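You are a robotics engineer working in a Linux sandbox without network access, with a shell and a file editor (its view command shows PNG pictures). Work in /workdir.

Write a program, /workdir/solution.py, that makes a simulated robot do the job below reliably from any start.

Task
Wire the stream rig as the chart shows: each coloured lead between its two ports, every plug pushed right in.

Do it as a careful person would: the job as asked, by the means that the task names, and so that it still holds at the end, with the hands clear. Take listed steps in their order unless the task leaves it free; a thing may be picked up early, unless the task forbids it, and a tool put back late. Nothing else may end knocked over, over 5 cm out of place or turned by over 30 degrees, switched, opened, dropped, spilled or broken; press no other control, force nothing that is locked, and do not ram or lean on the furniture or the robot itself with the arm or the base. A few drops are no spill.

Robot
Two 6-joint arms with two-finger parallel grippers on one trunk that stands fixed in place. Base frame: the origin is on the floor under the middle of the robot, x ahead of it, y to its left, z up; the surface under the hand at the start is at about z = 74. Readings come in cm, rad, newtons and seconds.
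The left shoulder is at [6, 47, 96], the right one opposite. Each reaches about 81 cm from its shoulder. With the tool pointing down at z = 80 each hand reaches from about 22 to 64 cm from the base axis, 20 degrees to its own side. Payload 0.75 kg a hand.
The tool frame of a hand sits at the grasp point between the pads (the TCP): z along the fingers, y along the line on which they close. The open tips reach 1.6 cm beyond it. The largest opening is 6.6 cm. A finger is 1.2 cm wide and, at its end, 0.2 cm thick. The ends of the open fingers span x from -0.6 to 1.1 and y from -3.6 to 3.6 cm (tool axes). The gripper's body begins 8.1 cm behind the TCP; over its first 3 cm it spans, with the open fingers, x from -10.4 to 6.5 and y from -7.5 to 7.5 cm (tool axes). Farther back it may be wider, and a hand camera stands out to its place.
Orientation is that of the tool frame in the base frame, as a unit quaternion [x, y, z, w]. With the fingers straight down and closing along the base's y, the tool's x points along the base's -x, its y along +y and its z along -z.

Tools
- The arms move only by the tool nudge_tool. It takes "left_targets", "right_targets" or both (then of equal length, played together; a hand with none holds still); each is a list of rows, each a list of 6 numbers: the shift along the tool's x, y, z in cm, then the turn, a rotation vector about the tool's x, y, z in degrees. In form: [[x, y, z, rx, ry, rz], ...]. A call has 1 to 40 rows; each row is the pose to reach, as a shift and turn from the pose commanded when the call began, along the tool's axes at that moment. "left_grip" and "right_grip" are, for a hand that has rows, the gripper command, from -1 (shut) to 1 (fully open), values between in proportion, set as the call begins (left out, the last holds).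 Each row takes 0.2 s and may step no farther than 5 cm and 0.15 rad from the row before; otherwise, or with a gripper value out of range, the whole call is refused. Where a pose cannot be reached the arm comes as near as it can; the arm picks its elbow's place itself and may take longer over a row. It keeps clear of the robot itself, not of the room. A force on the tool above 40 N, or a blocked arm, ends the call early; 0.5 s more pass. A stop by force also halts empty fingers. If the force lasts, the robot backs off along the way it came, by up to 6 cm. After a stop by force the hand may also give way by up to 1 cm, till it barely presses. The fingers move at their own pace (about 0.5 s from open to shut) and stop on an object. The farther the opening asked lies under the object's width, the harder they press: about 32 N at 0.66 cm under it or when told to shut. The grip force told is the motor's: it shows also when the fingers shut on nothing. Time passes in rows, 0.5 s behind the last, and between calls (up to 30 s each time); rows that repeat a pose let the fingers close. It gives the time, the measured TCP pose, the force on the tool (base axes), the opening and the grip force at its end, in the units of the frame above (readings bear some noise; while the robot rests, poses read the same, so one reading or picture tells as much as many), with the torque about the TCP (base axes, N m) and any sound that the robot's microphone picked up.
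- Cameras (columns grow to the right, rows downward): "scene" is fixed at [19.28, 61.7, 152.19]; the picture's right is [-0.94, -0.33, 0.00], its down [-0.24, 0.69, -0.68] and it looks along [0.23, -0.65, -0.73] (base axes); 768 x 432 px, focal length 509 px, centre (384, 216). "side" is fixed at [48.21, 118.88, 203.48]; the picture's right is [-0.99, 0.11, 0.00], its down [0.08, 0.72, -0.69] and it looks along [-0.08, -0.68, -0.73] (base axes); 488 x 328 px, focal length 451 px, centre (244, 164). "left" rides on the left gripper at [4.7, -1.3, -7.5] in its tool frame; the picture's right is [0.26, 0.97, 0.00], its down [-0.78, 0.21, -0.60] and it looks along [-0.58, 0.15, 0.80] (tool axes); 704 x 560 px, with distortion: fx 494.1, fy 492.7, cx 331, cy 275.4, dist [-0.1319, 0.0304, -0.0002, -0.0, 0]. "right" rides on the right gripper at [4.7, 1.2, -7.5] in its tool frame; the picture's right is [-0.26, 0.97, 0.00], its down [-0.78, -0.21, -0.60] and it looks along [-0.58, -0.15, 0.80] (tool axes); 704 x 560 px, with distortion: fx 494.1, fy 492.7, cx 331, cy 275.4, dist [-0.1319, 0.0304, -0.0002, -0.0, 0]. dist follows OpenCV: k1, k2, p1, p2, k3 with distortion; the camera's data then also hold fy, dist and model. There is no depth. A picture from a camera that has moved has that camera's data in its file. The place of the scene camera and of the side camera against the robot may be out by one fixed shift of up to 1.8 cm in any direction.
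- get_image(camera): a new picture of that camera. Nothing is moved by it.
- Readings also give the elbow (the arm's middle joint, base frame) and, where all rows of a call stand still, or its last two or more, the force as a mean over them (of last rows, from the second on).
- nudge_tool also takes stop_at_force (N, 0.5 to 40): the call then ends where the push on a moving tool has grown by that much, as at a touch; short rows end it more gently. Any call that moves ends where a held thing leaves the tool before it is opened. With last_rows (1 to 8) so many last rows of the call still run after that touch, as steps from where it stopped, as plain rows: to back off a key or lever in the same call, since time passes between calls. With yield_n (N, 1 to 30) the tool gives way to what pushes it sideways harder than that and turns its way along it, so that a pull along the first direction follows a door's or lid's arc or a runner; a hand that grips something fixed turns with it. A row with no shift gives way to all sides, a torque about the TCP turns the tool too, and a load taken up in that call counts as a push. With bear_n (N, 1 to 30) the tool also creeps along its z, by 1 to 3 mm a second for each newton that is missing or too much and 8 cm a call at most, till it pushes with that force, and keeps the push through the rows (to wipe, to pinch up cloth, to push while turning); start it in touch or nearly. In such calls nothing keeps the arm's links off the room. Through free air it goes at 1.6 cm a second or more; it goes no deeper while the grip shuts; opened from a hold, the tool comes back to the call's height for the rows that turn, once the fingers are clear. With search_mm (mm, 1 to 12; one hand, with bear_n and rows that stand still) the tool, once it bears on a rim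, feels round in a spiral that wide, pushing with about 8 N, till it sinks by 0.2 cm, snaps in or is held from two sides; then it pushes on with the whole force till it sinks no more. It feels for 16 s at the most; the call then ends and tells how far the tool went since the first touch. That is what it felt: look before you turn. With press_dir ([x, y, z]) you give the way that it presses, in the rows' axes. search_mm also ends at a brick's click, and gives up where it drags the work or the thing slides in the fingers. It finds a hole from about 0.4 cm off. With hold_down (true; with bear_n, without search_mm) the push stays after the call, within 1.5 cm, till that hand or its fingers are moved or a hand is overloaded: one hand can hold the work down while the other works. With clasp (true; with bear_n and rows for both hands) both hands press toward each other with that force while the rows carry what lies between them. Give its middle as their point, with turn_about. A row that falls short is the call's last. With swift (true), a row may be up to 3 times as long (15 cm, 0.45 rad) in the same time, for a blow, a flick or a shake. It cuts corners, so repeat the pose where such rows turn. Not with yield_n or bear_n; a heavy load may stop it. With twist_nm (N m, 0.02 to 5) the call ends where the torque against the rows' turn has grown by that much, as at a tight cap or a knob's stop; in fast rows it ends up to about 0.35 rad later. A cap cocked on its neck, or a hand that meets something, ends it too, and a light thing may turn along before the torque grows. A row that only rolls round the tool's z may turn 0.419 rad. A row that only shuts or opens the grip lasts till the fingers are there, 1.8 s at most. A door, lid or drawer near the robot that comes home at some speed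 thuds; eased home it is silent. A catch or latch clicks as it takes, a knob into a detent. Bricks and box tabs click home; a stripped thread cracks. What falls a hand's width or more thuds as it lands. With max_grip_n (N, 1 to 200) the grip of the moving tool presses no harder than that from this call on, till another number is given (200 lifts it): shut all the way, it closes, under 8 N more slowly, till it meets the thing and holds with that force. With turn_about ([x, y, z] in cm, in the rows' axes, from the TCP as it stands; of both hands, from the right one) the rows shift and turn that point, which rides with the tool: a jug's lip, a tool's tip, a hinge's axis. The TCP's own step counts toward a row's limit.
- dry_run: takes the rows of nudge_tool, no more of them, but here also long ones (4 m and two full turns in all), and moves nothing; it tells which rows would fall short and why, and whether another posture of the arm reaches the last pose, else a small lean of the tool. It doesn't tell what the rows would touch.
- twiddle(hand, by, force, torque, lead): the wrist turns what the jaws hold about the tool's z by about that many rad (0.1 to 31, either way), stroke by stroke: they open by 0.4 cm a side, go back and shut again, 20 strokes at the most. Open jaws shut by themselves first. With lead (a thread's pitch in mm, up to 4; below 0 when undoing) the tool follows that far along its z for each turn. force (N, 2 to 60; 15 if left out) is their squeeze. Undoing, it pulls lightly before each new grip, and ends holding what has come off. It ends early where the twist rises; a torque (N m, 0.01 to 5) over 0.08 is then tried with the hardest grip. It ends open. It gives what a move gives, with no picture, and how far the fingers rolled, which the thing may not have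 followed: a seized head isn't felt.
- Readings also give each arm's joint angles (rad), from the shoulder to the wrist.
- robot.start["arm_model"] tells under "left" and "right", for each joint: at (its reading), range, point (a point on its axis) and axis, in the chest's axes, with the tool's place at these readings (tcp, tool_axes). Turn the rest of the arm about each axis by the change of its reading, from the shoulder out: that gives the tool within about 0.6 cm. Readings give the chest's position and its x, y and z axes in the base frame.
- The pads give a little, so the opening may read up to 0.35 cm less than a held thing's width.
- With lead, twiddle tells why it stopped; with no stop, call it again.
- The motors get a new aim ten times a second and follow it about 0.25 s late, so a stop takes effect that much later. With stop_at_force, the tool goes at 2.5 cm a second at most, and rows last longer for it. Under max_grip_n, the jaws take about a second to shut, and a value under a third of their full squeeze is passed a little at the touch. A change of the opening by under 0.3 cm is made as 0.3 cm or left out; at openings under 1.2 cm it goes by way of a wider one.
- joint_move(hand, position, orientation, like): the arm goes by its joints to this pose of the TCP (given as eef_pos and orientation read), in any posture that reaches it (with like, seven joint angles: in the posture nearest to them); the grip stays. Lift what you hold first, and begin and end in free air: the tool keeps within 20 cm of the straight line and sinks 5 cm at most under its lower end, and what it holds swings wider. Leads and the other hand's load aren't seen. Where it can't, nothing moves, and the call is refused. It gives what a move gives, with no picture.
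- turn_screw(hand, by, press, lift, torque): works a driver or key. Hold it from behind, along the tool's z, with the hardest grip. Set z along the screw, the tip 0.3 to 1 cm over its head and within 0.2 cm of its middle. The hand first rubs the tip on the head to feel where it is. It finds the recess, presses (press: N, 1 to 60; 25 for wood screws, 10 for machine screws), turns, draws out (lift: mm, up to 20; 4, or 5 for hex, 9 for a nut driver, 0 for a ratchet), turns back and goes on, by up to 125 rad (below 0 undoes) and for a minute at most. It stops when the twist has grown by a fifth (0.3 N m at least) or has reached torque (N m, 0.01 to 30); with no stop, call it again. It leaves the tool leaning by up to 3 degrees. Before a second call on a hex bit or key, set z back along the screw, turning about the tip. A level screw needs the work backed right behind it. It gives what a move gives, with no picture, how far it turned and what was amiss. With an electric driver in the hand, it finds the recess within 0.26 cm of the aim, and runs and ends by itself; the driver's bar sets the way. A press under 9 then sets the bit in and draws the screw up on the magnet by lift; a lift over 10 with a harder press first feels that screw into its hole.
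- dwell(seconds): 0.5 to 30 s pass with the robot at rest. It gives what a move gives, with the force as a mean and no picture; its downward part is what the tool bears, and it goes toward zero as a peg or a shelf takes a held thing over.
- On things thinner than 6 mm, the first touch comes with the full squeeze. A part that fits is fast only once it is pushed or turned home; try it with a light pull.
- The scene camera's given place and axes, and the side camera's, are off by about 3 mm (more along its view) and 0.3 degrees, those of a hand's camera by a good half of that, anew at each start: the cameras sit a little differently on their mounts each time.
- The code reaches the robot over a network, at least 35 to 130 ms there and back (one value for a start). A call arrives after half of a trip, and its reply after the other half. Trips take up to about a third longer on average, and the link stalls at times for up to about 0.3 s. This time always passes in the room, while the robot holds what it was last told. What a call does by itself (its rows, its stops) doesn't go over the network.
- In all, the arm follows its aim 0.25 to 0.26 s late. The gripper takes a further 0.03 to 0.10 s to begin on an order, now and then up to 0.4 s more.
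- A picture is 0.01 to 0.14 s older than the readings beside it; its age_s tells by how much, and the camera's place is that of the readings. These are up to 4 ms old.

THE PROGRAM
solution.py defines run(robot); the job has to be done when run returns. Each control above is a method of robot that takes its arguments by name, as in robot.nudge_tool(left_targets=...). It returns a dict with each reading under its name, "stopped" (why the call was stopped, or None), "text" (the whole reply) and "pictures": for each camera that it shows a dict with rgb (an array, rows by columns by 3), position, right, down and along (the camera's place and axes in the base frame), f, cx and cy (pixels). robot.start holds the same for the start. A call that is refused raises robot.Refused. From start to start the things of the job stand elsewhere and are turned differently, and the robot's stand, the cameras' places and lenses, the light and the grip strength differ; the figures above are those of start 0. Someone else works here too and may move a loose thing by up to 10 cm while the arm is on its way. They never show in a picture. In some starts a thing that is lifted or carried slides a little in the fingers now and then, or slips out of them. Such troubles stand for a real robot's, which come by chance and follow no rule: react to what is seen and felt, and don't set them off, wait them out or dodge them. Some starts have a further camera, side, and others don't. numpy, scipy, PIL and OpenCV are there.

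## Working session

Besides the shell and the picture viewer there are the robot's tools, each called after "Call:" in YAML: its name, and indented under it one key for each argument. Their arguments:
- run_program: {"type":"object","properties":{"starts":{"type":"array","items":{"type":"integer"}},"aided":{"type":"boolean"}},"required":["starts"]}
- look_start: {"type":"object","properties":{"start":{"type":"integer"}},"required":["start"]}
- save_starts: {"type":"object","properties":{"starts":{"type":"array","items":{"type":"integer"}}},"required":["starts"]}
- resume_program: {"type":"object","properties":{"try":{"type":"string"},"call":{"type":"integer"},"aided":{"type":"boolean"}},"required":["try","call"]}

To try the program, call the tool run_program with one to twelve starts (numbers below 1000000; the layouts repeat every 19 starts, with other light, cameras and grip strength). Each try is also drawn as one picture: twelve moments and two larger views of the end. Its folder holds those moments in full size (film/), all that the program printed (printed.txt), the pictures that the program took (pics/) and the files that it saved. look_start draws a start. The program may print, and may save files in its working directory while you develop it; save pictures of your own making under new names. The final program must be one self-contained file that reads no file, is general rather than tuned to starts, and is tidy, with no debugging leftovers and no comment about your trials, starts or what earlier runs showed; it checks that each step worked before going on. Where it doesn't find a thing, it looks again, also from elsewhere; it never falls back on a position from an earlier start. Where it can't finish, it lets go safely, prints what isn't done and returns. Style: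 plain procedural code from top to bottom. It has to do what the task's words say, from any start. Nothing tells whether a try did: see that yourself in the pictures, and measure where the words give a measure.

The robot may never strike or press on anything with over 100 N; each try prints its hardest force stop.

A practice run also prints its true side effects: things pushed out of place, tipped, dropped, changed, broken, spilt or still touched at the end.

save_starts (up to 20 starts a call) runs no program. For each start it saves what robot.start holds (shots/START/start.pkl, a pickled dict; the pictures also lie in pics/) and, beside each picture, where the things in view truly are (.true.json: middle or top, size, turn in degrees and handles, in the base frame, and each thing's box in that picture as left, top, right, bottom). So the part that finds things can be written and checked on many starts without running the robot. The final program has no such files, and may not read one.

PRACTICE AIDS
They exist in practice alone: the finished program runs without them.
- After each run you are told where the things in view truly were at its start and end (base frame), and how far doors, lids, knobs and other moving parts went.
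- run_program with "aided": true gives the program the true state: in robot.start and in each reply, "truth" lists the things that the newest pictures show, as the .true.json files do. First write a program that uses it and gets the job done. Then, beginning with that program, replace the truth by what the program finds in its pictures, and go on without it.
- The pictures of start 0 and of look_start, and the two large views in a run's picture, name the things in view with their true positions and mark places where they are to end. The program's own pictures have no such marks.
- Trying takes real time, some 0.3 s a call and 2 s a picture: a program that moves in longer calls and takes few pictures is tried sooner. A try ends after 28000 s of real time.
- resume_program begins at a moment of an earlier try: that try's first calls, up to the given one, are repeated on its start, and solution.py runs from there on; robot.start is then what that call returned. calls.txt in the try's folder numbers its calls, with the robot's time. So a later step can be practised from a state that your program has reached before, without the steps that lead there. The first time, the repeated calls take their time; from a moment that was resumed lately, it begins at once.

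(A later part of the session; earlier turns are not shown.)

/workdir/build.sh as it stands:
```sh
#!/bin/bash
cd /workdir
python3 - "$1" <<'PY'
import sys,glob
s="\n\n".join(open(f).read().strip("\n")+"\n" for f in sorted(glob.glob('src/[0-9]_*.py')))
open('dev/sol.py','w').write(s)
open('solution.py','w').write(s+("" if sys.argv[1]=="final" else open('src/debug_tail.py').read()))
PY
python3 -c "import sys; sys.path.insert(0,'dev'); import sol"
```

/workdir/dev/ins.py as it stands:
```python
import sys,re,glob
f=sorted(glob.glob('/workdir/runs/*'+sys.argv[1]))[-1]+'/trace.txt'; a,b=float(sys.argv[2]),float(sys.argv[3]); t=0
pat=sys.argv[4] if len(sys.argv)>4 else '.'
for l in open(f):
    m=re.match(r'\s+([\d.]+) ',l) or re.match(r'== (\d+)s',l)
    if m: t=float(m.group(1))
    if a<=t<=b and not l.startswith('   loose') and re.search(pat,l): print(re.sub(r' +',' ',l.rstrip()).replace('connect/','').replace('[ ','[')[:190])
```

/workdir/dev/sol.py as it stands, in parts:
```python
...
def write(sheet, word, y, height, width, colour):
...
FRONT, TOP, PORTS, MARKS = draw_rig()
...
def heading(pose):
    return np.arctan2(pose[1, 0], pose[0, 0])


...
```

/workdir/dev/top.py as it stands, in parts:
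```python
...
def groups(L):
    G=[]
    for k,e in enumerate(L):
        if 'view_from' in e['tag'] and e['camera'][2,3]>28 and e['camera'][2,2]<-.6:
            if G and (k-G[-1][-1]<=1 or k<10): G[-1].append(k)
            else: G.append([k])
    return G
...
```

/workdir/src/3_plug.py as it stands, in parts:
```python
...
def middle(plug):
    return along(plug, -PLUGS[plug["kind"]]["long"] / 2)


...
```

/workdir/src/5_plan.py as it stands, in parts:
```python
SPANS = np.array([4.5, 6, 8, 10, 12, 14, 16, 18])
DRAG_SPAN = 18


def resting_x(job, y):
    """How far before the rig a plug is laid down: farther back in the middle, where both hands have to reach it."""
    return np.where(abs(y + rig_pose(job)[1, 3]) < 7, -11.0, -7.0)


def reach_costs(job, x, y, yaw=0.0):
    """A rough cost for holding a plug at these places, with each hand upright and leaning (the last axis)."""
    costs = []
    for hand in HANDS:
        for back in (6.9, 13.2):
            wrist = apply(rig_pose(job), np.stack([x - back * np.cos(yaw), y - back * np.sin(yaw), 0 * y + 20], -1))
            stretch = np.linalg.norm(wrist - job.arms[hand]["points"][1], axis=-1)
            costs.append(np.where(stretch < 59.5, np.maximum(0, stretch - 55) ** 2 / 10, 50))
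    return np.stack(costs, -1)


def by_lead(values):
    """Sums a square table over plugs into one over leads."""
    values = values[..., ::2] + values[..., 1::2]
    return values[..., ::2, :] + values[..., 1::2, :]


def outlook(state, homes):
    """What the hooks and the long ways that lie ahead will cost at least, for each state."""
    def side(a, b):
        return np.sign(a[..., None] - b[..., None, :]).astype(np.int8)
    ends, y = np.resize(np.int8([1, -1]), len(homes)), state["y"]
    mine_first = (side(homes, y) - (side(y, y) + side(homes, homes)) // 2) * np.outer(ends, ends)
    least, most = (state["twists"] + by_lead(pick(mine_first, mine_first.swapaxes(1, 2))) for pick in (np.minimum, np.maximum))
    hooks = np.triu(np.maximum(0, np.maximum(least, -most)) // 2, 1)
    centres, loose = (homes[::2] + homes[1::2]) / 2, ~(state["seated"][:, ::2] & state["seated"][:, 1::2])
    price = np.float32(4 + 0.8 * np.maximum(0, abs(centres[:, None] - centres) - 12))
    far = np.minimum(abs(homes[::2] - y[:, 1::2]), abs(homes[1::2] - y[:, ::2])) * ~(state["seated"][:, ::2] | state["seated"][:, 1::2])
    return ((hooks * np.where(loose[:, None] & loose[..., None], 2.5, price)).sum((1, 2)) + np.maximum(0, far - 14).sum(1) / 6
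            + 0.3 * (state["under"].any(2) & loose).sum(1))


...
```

```bash
cd /workdir/dev; python3 ins.py 015_start5 0 260 | cut -c1-200 | sed -n 30,150p
```

```text
 42.2 l pick_up/go [-4.44 35.28 13.02] [25. -0. 16.] F [0. -0. -5.] w 1.38 | tip [-2.18 36.31 11.79] [24.5 -0.5 -0. ]
 43.6 l push_in/go [-6.52 34.82 13.03] [-0. -0. 16.] F [8. -3. -2.] w 1.38 | tip [-4.04 34.81 11.8 ] [-0.1 -0.5 -0.2]
 45.4 l push_in/go [-6.16 34.88 5.68] [-0. 0. 14.] F [-4. 1. 3.] w 1.38 | tip [-3.72 34.88 4.38] [-0.1 1.1 0. ]
 46.9 l push_in/go [-3.71 34.92 5.83] [-0. 0. 16.] F [-6. 2. 1.] w 1.38 | tip [-1.23 34.92 4.6 ] [-0.1 -0.6 0.1]
 pic 11 l push_in/see_held/look marks 4 True [-0. -0.04 -0.06]
 held at [-2.39 35.08 4.59] ypr [-0.2 -0.3 0.1] match 1.00 seen 0.51 shift [-0.05 0.21 0.03] [-0. 0.3 -0.1]
 48.3 l push_in/go [-3.49 35.08 5.3 ] [0. -0. 15.] F [-6. 1. 1.] w 1.38 | tip [-1.06 35.3 4.09] [0.3 -0.1 -0.1]
 49.3 l push_in/go [-2.93 34.93 5.31] [0. -0. 15.] F [-5. 1. 1.] w 1.38 | tip [-0.5 35.14 4.1 ] [0.2 0. -0.2]
 50.1 l push_in/go [-2.63 35.02 5.09] [0. -0. 15.] F [-6. 2. 2.] w 1.38 | tip [-0.19 35.23 3.88] [0.2 0. -0.2]
 51.4 l push_in/press [-2.2 35.05 5.25] [0. 0. 15.] F [-11. 2. 2.] w 1.38 | tip [0.22 35.26 4.02] [-0. 0.5 0.1]
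 52.4 l push_in/press [-1.77 35. 5.25] [-0. 0. 15.] F [-16. 2. 8.] w 1.38 | tip [0.64 35.21 4. ] [-0.2 0.9 0.2]
 53.5 l push_in/press [-1.7 35.01 5.25] [-0. 0. 14.] F [-15. 2. 5.] w 1.38 | tip [0.71 35.22 4. ] [-0.2 1. 0.2]
 54.6 l push_in/press [-1.66 35. 5.24] [-0. 0. 15.] F [-17. 3. 3.] w 1.38 | tip [0.75 35.21 3.99] [-0.1 0.9 0.2]
 55.6 l push_in/press [-1.62 34.99 5.24] [-0. 0. 15.] F [-20. 2. 1.] w 1.38 | tip [0.79 35.19 3.99] [-0.3 0.9 0.3]
 56.6 l push_in/press [-1.22 35.03 5.21] [-0. 0. 15.] F [-21. 1. -2.] w 1.38 heard: snap | tip [1.21 35.23 4. ] [-0.4 0.2 0.2]
 pic 12 l push_in/see_held/look marks 3 True [0.01 0.05 -0.01]
 held at [0.09 35.21 4.02] ypr [-0.6 -0.4 0.4] match 1.00 seen 0.53 shift [0.01 0.02 0.01] [0.1 -0.7 0. ]
 58.2 l push_in/go [-1.22 35.03 5.21] [-0. 0. 15.] F [-3. 1. -0.] w 1.38 | tip [1.22 35.25 4. ] [-0.3 -0.4 0.3]
 59.2 l let_go/grip [-1.17 35. 5.27] [-1. 0. 15.] F [-3. 1. -2.] w 2.58 | tip [1.27 35.2 4.07] [-0.7 -0.5 0.4]
 60.5 l let_go/go [-1.77 35.16 8.41] [-1. 1. 15.] F [6. -2. -4.] w 2.58
 61.5 l travel/go [-4.28 35.27 11.88] [0. 0. 15.] F [6. -2. -3.] w 6.57
 pic 13 l look marks 19 True [0.02 0.02 -0.01]
 gap blue 0 -0.018563663924680156 at [0.02 35.2 4.04] ypr [0.3 -0.1 0.9] match 1.00 seen 1.00
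== 62s connect blue [-2.25 30.55 0.72] [25. 0. 0.] port 4 14.400000000000006
 64.0 l find_again/travel/go [-6.89 28.2 9.29] [24. -0. 30.] F [-0. 0. 3.] w 6.57
 65.0 l find_again/travel/go [-6.82 28.84 7.44] [25. 1. 30.] F [-2. 0. 4.] w 6.57
 pic 14 l find_again/look marks 25 True [0.08 0. 0.01]
 67.3 l pick_up/settle/go [-2.94 30.98 4.35] [3. 0. 30.] F [-0. 1. 3.] w 2.88
 68.2 l pick_up/settle/go [-3.09 30.91 4.16] [1. -0. 30.] F [1. -1. 3.] w 2.88
 69.4 l pick_up/settle/go [-3.09 30.99 1.91] [2. -0. 30.] F [-3. 1. 3.] w 2.88
 70.5 l pick_up/grip [-3.05 30.93 1.89] [2. -0. 30.] F [-4. 2. 3.] w 1.38
 72.5 l pick_up/go [-3.21 31.19 12.92] [2. 0. 30.] F [0. 0. -5.] w 1.38 | tip [-0.27 31.29 11.74] [1.7 -0.1 0.3]
 74.9 l push_in/go [-6.86 14.1 13.13] [-0. 0. 30.] F [-5. 6. 0.] w 1.38 | tip [-3.9 14.11 11.97] [-0. -0.4 0.3]
 76.7 l push_in/go [-6.15 13.97 6.21] [0. -0. 30.] F [1. -1. 1.] w 1.38 | tip [-3.2 13.97 5.02] [0.2 0.1 -0.3]
 77.9 l push_in/go [-4.73 14.29 5.23] [0. 0. 30.] F [-5. 4. 2.] w 1.38 | tip [-1.78 14.29 4.04] [0. 0.1 0.1]
 pic 15 l push_in/see_held/look marks 2 False [0. 0. 0.]
 held at [-2.97 14.4 4.14] ypr [0. -3.2 0.3] match 1.00 seen 0.43 shift [-0.07 0.14 0.1 ] [0.1 -3.3 0.1]
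 79.5 l push_in/go [-3.73 14.21 5.36] [-0. -0. 27.] F [-5. 5. 1.] w 1.38 | tip [-0.91 14.34 4.19] [-0.1 -0.2 0. ]
 80.6 l push_in/go [-3.35 14.41 5.19] [0. -0. 26.] F [-6. 4. 2.] w 1.38 | tip [-0.54 14.56 4. ] [0.4 0.4 -0.2]
 81.8 l push_in/go [-2.89 14.33 5.27] [-0. 0. 27.] F [-4. 4. 2.] w 1.38 | tip [-0.07 14.46 4.1 ] [-0.3 0. 0.1]
 83.0 l push_in/press [-2.61 14.26 5.22] [-0. -0. 27.] F [-12. 7. 4.] w 1.38 | tip [0.21 14.39 4.05] [-0.2 -0.2 -0.1]
 84.0 l push_in/press [-2.21 14.22 5.23] [1. 0. 26.] F [-16. 10. 8.] w 1.38 | tip [0.6 14.4 4.04] [0.7 0.3 0.1]
 85.4 l push_in/press [-2.11 14.21 5.22] [0. 0. 26.] F [-21. 10. 9.] w 1.38 | tip [0.7 14.38 4.02] [0.5 0.4 0.3]
 86.8 l push_in/press [-1.83 14.23 5.23] [0. 0. 27.] F [-12. 3. 2.] w 1.38 heard: snap | tip [0.99 14.38 4.06] [0.1 -0.1 0.1]
 pic 16 l push_in/see_held/look marks 4 True [-0.01 0.02 -0.01]
 held at [-0.05 14.4 4. ] ypr [0. -1.5 0.1] match 0.97 seen 0.44 shift [0.08 0.03 -0.03] [0.1 -1.4 -0. ]
 88.6 l push_in/go [-1.74 14.25 5.21] [0. -0. 27.] F [-9. 6. 3.] w 1.38 | tip [1.16 14.43 4.05] [0.4 -1.8 -0.1]
 89.7 l let_go/grip [-1.7 14.21 5.24] [0. -0. 27.] F [-5. 4. 2.] w 2.58 | tip [1.2 14.38 4.08] [0.3 -1.8 -0.1]
 90.9 l let_go/go [-2.45 13.94 7.99] [0. -0. 26.] F [5. -6. -3.] w 2.58
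 91.7 l travel/go [-2.53 14.07 9.38] [0. 0. 27.] F [0. 1. -5.] w 2.58
 92.8 l travel/go [-6.12 14.32 11.16] [0. -0. 30.] F [5. -6. -2.] w 6.57
 pic 17 l look marks 33 True [0.01 -0.01 -0. ]
 gap blue 4 0.09243643620023391 at [-0.09 14.39 4.03] ypr [0.5 -0.1 0.6] match 0.85 seen 1.00
== 93s connect black [-3.02 13.59 0.59] [19. -0. -0.] port 1 30.8
 94.9 l find_again/travel/go [-5.97 12.7 8.41] [19. -0. 16.] F [-6. 6. 1.] w 6.57
 pic 18 l find_again/look marks 38 True [0.02 0.02 0.01]
 97.0 l find_again/travel/go [-5.86 6.93 8.24] [21. 0. 16.] F [-6. 7. 1.] w 6.57
 pic 19 l find_again/look marks 34 True [-0.03 0.02 -0.04]
!! AMISS the black plug is not where it was seen
 100.1 l view_from/travel/go [-23.89 15.82 27.16] [-14. -0. 1.] F [5. -4. 2.] w 6.57
 pic 20 l survey/view_from/look marks 76 True [0.02 -0.01 0.04]
== 100s connect orange [-15.73 -18. 0.75] [17. 0. -0.] port 11 -19.599999999999994
 103.3 l park/travel/go [-24.03 35.73 26.48] [1. -1. 0.] F [5. -3. 1.] w 6.57
 105.6 r find_again/travel/go [-17.4 -18.99 8.37] [17. -1. 9.] F [-2. -5. 2.] w 6.6
 pic 21 r find_again/look marks 54 True [-0.06 0. 0.03]
 107.6 r pick_up/settle/go [-15.55 -18.17 4.13] [18. -0. 10.] F [-3. -4. 2.] w 2.91
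 108.5 r pick_up/settle/go [-15.9 -18.02 4.07] [17. 0. 10.] F [4. 5. -4.] w 2.91
 109.7 r pick_up/settle/go [-16. -18.16 2.16] [17. -0. 10.] F [0. -0. 3.] w 2.91
 110.7 r pick_up/settle/go [-15.62 -17.96 2.04] [17. 0. 10.] F [-3. -4. 1.] w 2.91
 111.5 r pick_up/settle/go [-15.98 -18.09 1.76] [17. -0. 10.] F [2. 2. 1.] w 2.91
 112.6 r pick_up/grip [-15.92 -18.29 1.76] [17. -0. 10.] F [3. 3. 5.] w 1.35
 114.6 r pick_up/go [-16.18 -18.22 13.12] [18. -0. 10.] F [-0. 1. -5.] w 1.35 | tip [-11.56 -16.77 12.13] [17.5 0.4 -0.1]
 116.0 r push_in/go [-8.74 -19.32 12.84] [-0. -0. 10.] F [-5. -5. -0.] w 1.35 | tip [-3.9 -19.34 11.88] [-0.2 -0.1 -0.1]
 117.6 r push_in/go [-7.88 -19.09 5.81] [-0. 0. 10.] F [0. 1. 2.] w 1.35 | tip [-3.04 -19.09 4.81] [-0.1 0.5 0.3]
 118.9 r push_in/go [-6.64 -19.35 5.18] [0. -0. 10.] F [-6. -5. 1.] w 1.35 | tip [-1.8 -19.33 4.22] [0.3 -0.1 -0.1]
 pic 22 r push_in/see_held/look marks 5 True [0.05 -0.01 -0.08]
 held at [-4.71 -19.55 4.31] ypr [-0.1 -0.5 -0.1] match 1.00 seen 0.51 shift [0.02 -0.17 0.19] [-0.5 -0.5 0. ]
 120.3 r push_in/go [-5.99 -19.46 4.93] [0. 0. 10.] F [-6. -6. 1.] w 1.35 | tip [-1.13 -19.63 4.16] [-0.3 -0.2 0. ]
 121.3 r push_in/go [-5.44 -19.32 4.88] [0. -0. 10.] F [-7. -5. 1.] w 1.35 | tip [-0.58 -19.5 4.1 ] [-0.2 -0.1 -0.1]
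 122.3 r push_in/go [-5.03 -19.31 4.94] [1. 0. 10.] F [-6. -5. 1.] w 1.35 | tip [-0.17 -19.45 4.14] [0.3 0. 0.1]
 123.5 r push_in/press [-4.51 -19.42 4.92] [1. -0. 10.] F [-4. -2. -0.] w 1.35 | tip [0.35 -19.56 4.13] [0.2 -0.1 -0.3]
 125.6 r push_in/press [-2.95 -19.3 4.81] [-0. -1. 8.] F [-21. -13. 10.] w 1.35 | tip [1.89 -19.53 3.9 ] [-0.7 1.4 -0.9]
 127.0 r push_in/press [-2.93 -19.34 4.78] [-0. -1. 8.] F [-28. -13. 10.] w 1.35 | tip [1.9 -19.57 3.85] [-0.7 1.7 -0.9]
 128.4 r push_in/press [-2.85 -19.44 4.77] [0. -1. 8.] F [-24. -9. 8.] w 1.35 | tip [1.98 -19.65 3.85] [-0.5 1.6 -1.1]
 129.9 r push_in/press [-2.75 -19.45 4.76] [-0. -1. 8.] F [-29. -8. 10.] w 1.35 | tip [2.09 -19.68 3.85] [-0.7 1.4 -1.2]
 131.2 r push_in/press [-2.75 -19.29 4.76] [0. -1. 8.] F [5. 3. 5.] w 1.35 stopped in row 4 (right hand): the force on the tool passed its limit at 40 N (t | tip [2.09 -19.51 3.85] [-0.5 1.4
 136.2 r push_in/press [-1.67 -19.62 4.86] [1. -1. 10.] F [-25. 0. 2.] w 1.35 heard: snap | tip [3.2 -19.73 4.14] [0.6 -0.8 -0.6]
 pic 23 r push_in/see_held/look marks 4 True [0.01 0.1 -0.09]
 held at [0.05 -19.65 4.05] ypr [1. 0.6 -0.5] match 0.98 seen 0.51 shift [-0.2 0.01 0.05] [0.2 1.2 0. ]
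 139.2 r push_in/go [-1.66 -19.34 4.8 ] [1. -1. 10.] F [-2. 0. 3.] w 1.35 | tip [3.01 -19.46 4.07] [0.6 0.4 -0.7]
 140.0 r let_go/grip [-1.5 -19.61 4.82] [1. -1. 10.] F [-3. -1. -0.] w 2.55 | tip [3.17 -19.7 4.07] [0.8 0.5 -0.7]
 141.3 r let_go/go [-2.28 -19.7 7.41] [1. -1. 10.] F [6. 5. -3.] w 2.55
 142.3 r travel/go [-2.45 -19.8 9.46] [1. -1. 10.] F [1. 1. -4.] w 2.55
 143.6 r travel/go [-3.71 -19.67 11.91] [0. 0. 10.] F [8. 6. -3.] w 6.57
 pic 24 r look marks 23 True [0.03 -0.12 -0.03]
 gap orange 11 -0.014674816854789469 at [0.01 -19.62 4.05] ypr [0.4 -0. -0. ] match 1.00 seen 1.00
== 144s connect orange [-4.99 -27.74 0.78] [-25. 1. 0.] port 13 -34.3
 145.6 r find_again/travel/go [-7.56 -26.31 8.66] [-25. 0. 15.] F [7. 6. -3.] w 6.57
 pic 25 r find_again/look marks 27 True [0.19 -0.04 -0.08]
 147.4 r pick_up/settle/go [-5.27 -27.67 4.37] [-25. -0. 15.] F [-4. -4. 3.] w 2.85
 148.2 r pick_up/settle/go [-5.11 -27.67 4.15] [-24. -0. 15.] F [-5. -4. 2.] w 2.85
 149.4 r pick_up/settle/go [-5.05 -27.69 1.84] [-24. 0. 15.] F [-3. -1. 3.] w 2.85
 150.4 r pick_up/grip [-5.06 -27.97 1.82] [-24. -0. 15.] F [-6. -3. 11.] w 1.35
 152.6 r pick_up/go [-5.09 -27.74 12.85] [-24. 0. 15.] F [-0. -0. -4.] w 1.35 | tip [-0.85 -29.65 11.76] [-24.3 0.3 0. ]
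 154.0 r push_in/go [-8.57 -33.73 13.32] [-0. 0. 16.] F [6. 4. -1.] w 1.35 | tip [-3.91 -33.74 12.3 ] [-0.1 -0.6 0.2]
 155.8 r push_in/go [-8.28 -34.32 5.57] [0. -0. 14.] F [-4. -1. 2.] w 1.35 | tip [-3.65 -34.32 4.42] [0. 1.1 -0.2]
 157.2 r push_in/go [-6.16 -33.98 5.48] [0. -0. 16.] F [-5. -2. 1.] w 1.35 | tip [-1.5 -33.96 4.46] [0.3 -0.6 -0. ]
 pic 26 r push_in/see_held/look marks 4 True [0.02 0.04 -0.1 ]
 held at [-4.45 -34.03 4.43] ypr [-0.3 -1.1 0.1] match 0.92 seen 0.53 shift [0.01 -0.06 0.09] [-0.6 -0.7 0. ]
 158.6 r push_in/go [-5.58 -34.09 5.21] [0. 0. 15.] F [-5. -2. 2.] w 1.35 | tip [-0.92 -34.14 4.25] [-0.1 -0.4 0.4]
 159.6 r push_in/go [-5.13 -34.43 5.05] [1. -0. 14.] F [-6. -2. 1.] w 1.35 | tip [-0.48 -34.45 4.05] [0.4 0.1 -0.3]
 160.7 r push_in/go [-4.88 -34.35 5.17] [0. -0. 14.] F [-6. -2. 1.] w 1.35 | tip [-0.23 -34.43 4.19] [-0.3 -0. -0.4]
 161.9 r push_in/press [-4.32 -34.15 5.1 ] [1. 0. 14.] F [-8. -4. 0.] w 1.35 | tip [0.33 -34.19 4.1 ] [0. 0.1 0.3]
 163.9 r push_in/press [-2.62 -34.19 4.96] [0. -0. 13.] F [-22. -8. 12.] w 1.35 | tip [2.01 -34.27 3.86] [-0.5 1.3 -0.4]
 165.1 r push_in/press [-2.59 -34.22 4.94] [0. -1. 13.] F [-28. -8. 12.] w 1.35 | tip [2.03 -34.32 3.81] [-0.5 1.7 -0.6]
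 166.3 r push_in/press [-2.59 -34.25 4.92] [0. -0. 12.] F [-34. -8. 13.] w 1.35 | tip [2.03 -34.33 3.77] [-0.4 2. -0.4]
 167.6 r push_in/press [-2.49 -34.25 4.91] [0. -1. 13.] F [-35. -7. 12.] w 1.35 | tip [2.13 -34.34 3.78] [-0.5 1.7 -0.6]
 169.0 r push_in/press [-1.29 -34.33 5.05] [1. -0. 15.] F [-17. -1. -4.] w 1.35 heard: snap | tip [3.37 -34.37 4.1 ] [0. -0.5 -0.1]
 pic 27 r push_in/see_held/look marks 3 True [0.01 0.04 -0.1 ]
 held at [0.1 -34.34 4.01] ypr [0.2 1.2 0.1] match 0.98 seen 0.55 shift [-0.33 0.01 0.07] [0.3 1.7 0. ]
 170.6 r push_in/go [-1.25 -34.22 4.99] [0. 0. 15.] F [-5. -1. -2.] w 1.35 | tip [3.08 -34.28 4.02] [-0.2 1.1 0.1]
```

```bash
cd /workdir; cp -r src old/src_v2; python3 - <<'EOF'
import re
p='src/5_plan.py'; s=open(p).read()
s=s[:s.index('def outlook')]
s=s.replace("np.maximum(0, stretch - 55) ** 2 / 10, 50))","np.maximum(0, stretch - 55) ** 2 / 10, 30))")
s+='''def outlook(state, homes, reach):
    """What the hooks, the long ways and the changes of hand that lie ahead will cost, for each state."""
    def side(a, b):
        return np.sign(a[..., None] - b[..., None, :]).astype(np.int8)
    ends, y = np.resize(np.int8([1, -1]), len(homes)), state["y"]
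    mine_first = (side(homes, y) - (side(y, y) + side(homes, homes)) // 2) * np.outer(ends, ends)
    least, most = (state["twists"] + by_lead(pick(mine_first, mine_first.swapaxes(1, 2))) for pick in (np.minimum, np.maximum))
    hooks = np.triu(np.maximum(0, np.maximum(least, -most)) // 2, 1)
    centres, loose = (homes[::2] + homes[1::2]) / 2, ~(state["seated"][:, ::2] & state["seated"][:, 1::2])
    price = np.float32(4 + 0.8 * np.maximum(0, abs(centres[:, None] - centres) - 12))
    far = np.minimum(abs(homes[::2] - y[:, 1::2]), abs(homes[1::2] - y[:, ::2])) * ~(state["seated"][:, ::2] | state["seated"][:, 1::2])
    ahead = reach["ahead"][np.arange(len(homes)), np.int32(y) + 50] * ~state["seated"]
    return ((hooks * np.where(loose[:, None] & loose[..., None], 2.5, price)).sum((1, 2)) + np.maximum(0, far - 14).sum(1) / 6
            + 0.3 * (state["under"].any(2) & loose).sum(1) + ahead.sum(1))


def try_moves(table, states, homes, reach, to_port):
    """All states that one more move leads to: a loose plug carried over whatever lies in its way, to its port or onto the table."""
    index = np.arange(len(homes))
    ends = 1 - 2 * (index % 2)
    goals = np.round(states["y"][:, index ^ 1, None] + ends[:, None] * SPANS)
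    useful = (abs(goals) < 42) & ((abs(goals - states["y"][..., None]) > 2) | ~states["moved"][..., None])
    parent, plug, option = np.nonzero((to_port or useful) & ~states["seated"][..., None])
    state, rows = {key: values[parent] for key, values in states.items()}, np.arange(len(plug))
    goal = homes[plug] if to_port else goals[parent, plug, option]
    y, seated, lead, mate = state["y"], state["seated"], plug // 2, plug ^ 1
    now, fresh, others, mate_loose = y[rows, plug], ~state["moved"][rows, plug], index // 2 != lead[:, None], ~seated[rows, mate]
    span = (goal - y[rows, mate]) * ends[plug]
    drag = np.maximum(0, span - DRAG_SPAN) * mate_loose
    behind = (y - y[rows, mate, None]) * ends[plug, None]
    inside = (y[:, ::2] + 1 > now[:, None]) & (y[:, 1::2] - 1 < now[:, None])
    nearness = np.maximum(0, 3.2 - abs(y - goal[:, None])) * (index != plug[:, None]) * ~(seated & to_port)
    take = np.where(fresh[:, None], reach["start"][plug], reach["table"][np.int32(now) + 50])
    put = reach["port"][plug] + (fresh * reach["direct"][plug])[:, None] if to_port else reach["table"][np.int32(goal) + 50] + reach["shift"][lead, None]
    state["cost"] += ((take + put).min(1) + 1.5 * nearness.sum(1) + 3 * (span < 2) + 0.1 * np.maximum(0, span - 14) * mate_loose + 0.3 * drag
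                      + 3 * (drag > 0) * (others & (behind > 0) & (behind < drag[:, None] + 3)).any(1)
                      + fresh * (0.6 + 0.6 * to_port) * (table.crowded[plug] * ~state["moved"]).sum(1)
                      + (state["under"][rows, lead] * (0.3 + 0.7 * inside + 0.4 * ~(seated[:, ::2] & seated[:, 1::2]))).sum(1))
    passed = np.int8((np.sign(goal[:, None] - y) - np.sign(now[:, None] - y)) / 2 * ends[plug, None] * ends * others)
    twists = state["twists"][rows, lead] + passed[:, ::2] + passed[:, 1::2]
    y[rows, plug], seated[rows, plug], state["moved"][rows, plug] = goal, to_port, True
    y[rows, mate] += drag * ends[plug]
    centres, halves = (y[:, ::2] + y[:, 1::2]) / 2, (y[:, ::2] - y[:, 1::2]) / 2
    apart = abs(centres - centres[rows, lead, None])
    touching = apart - halves - halves[rows, lead, None] < 3
    state["cost"] += 0.4 * ((abs(twists) > 1) * np.maximum(0, apart - 14)).sum(1)
    state["twists"][rows, lead] = state["twists"][rows, :, lead] = twists
    state["under"][rows, lead] &= touching
    state["under"][rows, :, lead] = (state["under"][rows, :, lead] | (passed[:, ::2] != 0) | (passed[:, 1::2] != 0)) & touching
    state["moves"][rows, (state["moves"][..., 0] < 0).argmax(1)] = np.c_[plug, goal * (np.nan if to_port else 1)]
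    return state | {"total": state["cost"] + outlook(state, homes, reach)}


def best_states(groups, count):
    states = {key: np.concatenate([group[key] for group in groups]) for key in groups[0]}
    order = np.argsort(states["total"])
    traits = np.c_[states["y"], states["seated"], states["twists"].reshape(len(order), -1)][order]
    keep = order[np.sort(np.unique((traits @ np.sin(np.arange(traits.shape[1]) + 1)).round(6), return_index=True)[1])[:count]]
    return {key: values[keep] for key, values in states.items()}


def plan(job, table):
    """The moves that wire the rig with the least trouble: no hooked leads, buried plugs or dragged ends. A beam search."""
    plugs, places = table.plugs, np.arange(-50.0, 51)
    homes = np.float32([PORTS[plug["port"]]["y"] for plug in plugs])
    x, y = np.transpose([plug["pose"][:2, 3] for plug in plugs])
    reach = {"start": reach_costs(job, x, y, np.array([heading(plug["pose"]) for plug in plugs])),
             "table": reach_costs(job, resting_x(job, places), places), "port": 2 * reach_costs(job, 0 * homes, homes),
             "direct": np.array([1.2 * job.misses[plug["port"]] for plug in plugs]),
             "shift": np.array([1 + 0.5 * max(0, job.shifts[plug["colour"]] - 3) for plug in plugs[::2]])}
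    direct, hop = ((there[:, None] + reach["table"]).min(2) for there in (reach["port"], reach["table"]))
    reach["ahead"] = np.minimum(direct, (direct[..., None] + hop + 1).min(1))
    states = {"y": np.float32([[middle(plug)[1] + k / 1000 for k, plug in enumerate(plugs)]]), "cost": np.zeros(1),
              "seated": np.array([[plug["port"] in job.gaps for plug in plugs]]), "moved": np.zeros((1, len(plugs)), bool),
              "twists": table.twists[None], "under": table.under[None], "moves": np.full((1, 4 * len(plugs), 2), -1, np.float32)}
    while not states["seated"].all():
        wired = [try_moves(table, states, homes, reach, True)]
        for _ in range(3):
            states = best_states([try_moves(table, states, homes, reach, False)], BEAM // 2)
            wired.append(try_moves(table, states, homes, reach, True))
        states = best_states(wired, BEAM)
    job.plan_cost = states["total"][0]
    return [(plugs[int(plug)], None if np.isnan(goal) else goal) for plug, goal in states["moves"][0] if plug >= 0]
'''
s=s.replace("DRAG_SPAN = 18\n","DRAG_SPAN = 18\nBEAM = 200\n")
open(p,'w').write(s)
EOF
./build.sh final; cd dev; OMP_NUM_THREADS=1 python3 t_pl.py $(seq 0 18) 2>&1 | cut -c1-330
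```

```text
0 0.7s cost 37.0 n 20 Bl26 Br21 Rl15 Kl14 Rr10 Kr9 Pl1 Pr-3 Yl-9 Yr-14 Ol-19 Or-24 Gl-29 Gr-33 ['RP2', 'RK-3']
       Yl>-6 Yr>-10 Ol Gl Gr Or Bl Br>29 Kl>19 Kr Rl Br Kl Pl>5 Pr>0 Pl Rr Yl Yr Pr
1 0.6s cost 15.1 n 19 Bl34 Br30 Rl21 Rr17 Kl11 Kr6 Pl1 Pr-4 Yl-10 Yr-13 Ol-22 Or-26 Gl-33 Gr-38 []
       Rl Bl Br Ol Kr Yl>5 Yr>-9 Kl Yl Gr>-39 Yr Pr Pl Gl>-23 Or Gr Gl Rr>8 Rr
2 0.6s cost 19.7 n 19 Bl37 Br32 Rl24 Rr19 Kl11 Kr6 Pl0 Pr-6 Yl-11 Yr-15 Ol-20 Or-25 Gl-30 Gr-35 ['YP-2']
       Bl Ol Kl>11 Rr>14 Yl>-9 Rl Pr Pl Rr Br Kr Yr Kl Yl>8 Yl Gl Or>-30 Gr Or
3 0.6s cost 20.4 n 19 Bl38 Br33 Rl22 Rr17 Kl13 Pl7 Kr7 Pr2 Yl-3 Yr-8 Ol-19 Or-23 Gl-31 Gr-36 ['PK-1']
       Ol Rl Br>32 Gl Gr Bl Pr Or Pl>1 Kr Yl Yr>6 Pl Kl>29 Rr>2 Rr Br Yr Kl
4 0.6s cost 23.2 n 17 Bl24 Rl23 Br19 Rr18 Kl12 Kr7 Pl0 Yl-2 Pr-5 Yr-7 Ol-20 Or-25 Gl-32 Gr-37 ['RB-1', 'YP1']
       Ol Or>-24 Bl Gl Gr Kl Pr Kr Yl Or Yr>4 Pl Yr Rr>7 Br Rl Rr
5 0.6s cost 20.6 n 23 Bl35 Br31 Rl25 Rr20 Kl14 Kr8 Pl2 Pr-3 Yl-7 Yr-12 Ol-18 Or-23 Gl-29 Gr-34 ['PK-2']
       Ol Gl Gr Rr>17 Bl Or Rl Pl>5 Kr>2 Kl>8 Br Kr Pl>11 Kl Pl>3 Yl>0 Yr>-6 Yl Yr>6 Pr Pl Yr Rr
6 0.6s cost 15.6 n 17 Rl24 Bl22 Rr19 Br17 Kl11 Kr6 Pl1 Pr-4 Yl-9 Yr-14 Ol-18 Or-23 Gl-35 Gr-40 ['RB1']
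       Br Ol Rr>18 Bl Rl Kr Kl Yl Yr Pr Gl>-28 Gr>-32 Gl Pl Gr Rr Or
7 0.7s cost 20.9 n 17 Bl33 Br28 Rl22 Rr17 Kl12 Kr7 Pl0 Pr-5 Yl-6 Yr-11 Ol-19 Or-24 Gl-33 Gr-38 []
       Bl Ol Rl Or>-30 Gl Gr Or Br Kr Kl Yl>7 Yr Yl Pr Pl Rr>2 Rr
8 0.7s cost 24.5 n 20 Bl33 Br28 Rl20 Rr15 Kl11 Pl10 Kr7 Pr4 Yl-7 Yr-12 Ol-19 Or-24 Gl-35 Gr-40 ['PK1']
       Bl Ol Rl Rr>2 Rr Or>-30 Gr Br Gl Or Kr Pr>-4 Kl Yl>6 Yr Pl>10 Pr>-8 Pl Pr Yl
9 0.6s cost 20.1 n 19 Bl35 Br30 Rl24 Rr19 Kl12 Kr7 Pl0 Pr-2 Yl-9 Yr-13 Ol-21 Or-26 Gl-31 Gr-36 []
       Ol Pr>-4 Kr>4 Rr>18 Bl Rl Br Kr Kl Yl Yr Pr Pl Rr>8 Rr Gl Gr>-23 Or Gr
10 0.6s cost 36.5 n 25 Bl34 Br29 Rl21 Rr17 Kl11 Pl10 Kr6 Pr5 Yl-2 Yr-6 Ol-22 Or-27 Gl-36 Gr-40 ['PK3']
       Rl Bl Rr>2 Br Ol Gl>-24 Or Gr>-28 Gl Gr Yr>-12 Yl>-8 Rr Kl Pl>17 Kr Pr>3 Pl>8 Pl Yl>6 Yr>-8 Yl Yr>6 Pr Yr
11 0.7s cost 21.4 n 22 Bl36 Br31 Rl26 Rr20 Kl14 Kr9 Pl4 Pr-1 Yl-6 Yr-12 Ol-12 Or-17 Gl-30 Gr-35 []
       Gl>-23 Gr Or Ol Gl Rr>18 Bl Rl Kl>27 Kr Br Kl Pl>3 Yl>6 Yr>-6 Yl Yr>6 Pr Pl Rr>2 Rr Yr
12 0.6s cost 15.3 n 19 Bl39 Br34 Rl25 Rr20 Kl13 Kr8 Pl2 Pr-2 Yl-8 Yr-14 Ol-18 Gl-22 Or-23 Gr-27 ['OG-1']
       Rr>17 Gr Rl Ol Kl Or Kr Yl>-6 Yr>-10 Yl Gl Yr>6 Pr Pl Yr Br>27 Rr Bl Br
13 0.6s cost 15.5 n 19 Bl39 Br34 Rl20 Rr15 Kl13 Kr8 Pl1 Pr-4 Yl-10 Yr-16 Ol-19 Or-24 Gl-33 Gr-38 []
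       Rl Ol Kr Kl Yr Yl>10 Pr Pl Yl Or>-30 Rr>14 Gl>-24 Gr Gl Rr Or Br>27 Bl Br
14 0.7s cost 18.3 n 20 Bl35 Br30 Rl22 Rr17 Kl13 Kr8 Pl2 Pr-3 Yl-6 Yr-12 Ol-20 Or-24 Gl-28 Gr-33 []
       Ol Bl Or>-24 Gl Gr Rl Or Kr Br>31 Yl>6 Yr>-6 Yl Yr>6 Pr Pl Yr Kl>29 Rr Br Kl
15 0.6s cost 13.2 n 20 Bl24 Rl22 Br19 Rr18 Kl13 Kr9 Pl1 Pr-4 Yl-9 Yr-14 Ol-20 Or-24 Gl-32 Gr-37 ['RB-1']
       Bl Ol Kl Kr Rr>14 Yl>4 Yr>-8 Yl Yr Pr Pl Br>17 Rl Rr Or>-28 Gl>-23 Or Br Gr Gl
16 0.6s cost 19.3 n 20 Bl32 Br27 Rl21 Rr16 Kl13 Pl1 Pr-4 Yl-9 Yr-15 Ol-19 Or-24 Gl-27 Gr-32 Kr-51 []
       Bl Ol Rl Pl>2 Yl>-1 Yr>-7 Yl Gl Yr>6 Pr Pl Gr Yr Br>23 Or Kr>-1 Kr Kl Rr Br
17 0.6s cost 26.1 n 24 Bl39 Br34 Rl25 Rr20 Kl15 Kr9 Pl5 Pr0 Yl-8 Yr-13 Ol-21 Or-26 Gl-31 Gr-36 []
       Br>31 Bl Ol Or>-24 Gl Gr Pr>1 Or Yl>-3 Pr Rl>26 Pl>1 Pl Rr>18 Rl Kl>27 Kr Br Yl>5 Yr>-1 Yl Yr Kl Rr
18 0.6s cost 17.4 n 19 Bl37 Br32 Rl24 Rr19 Kl12 Kr8 Pl2 Pr-2 Yl-7 Yr-12 Ol-21 Or-26 Gl-34 Gr-39 []
       Bl Ol Rr>16 Rl Gl>-23 Or Gr Gl Kr Kl>29 Pr>-4 Pl>0 Yl Yr Pr Pl Rr Br Kl
```

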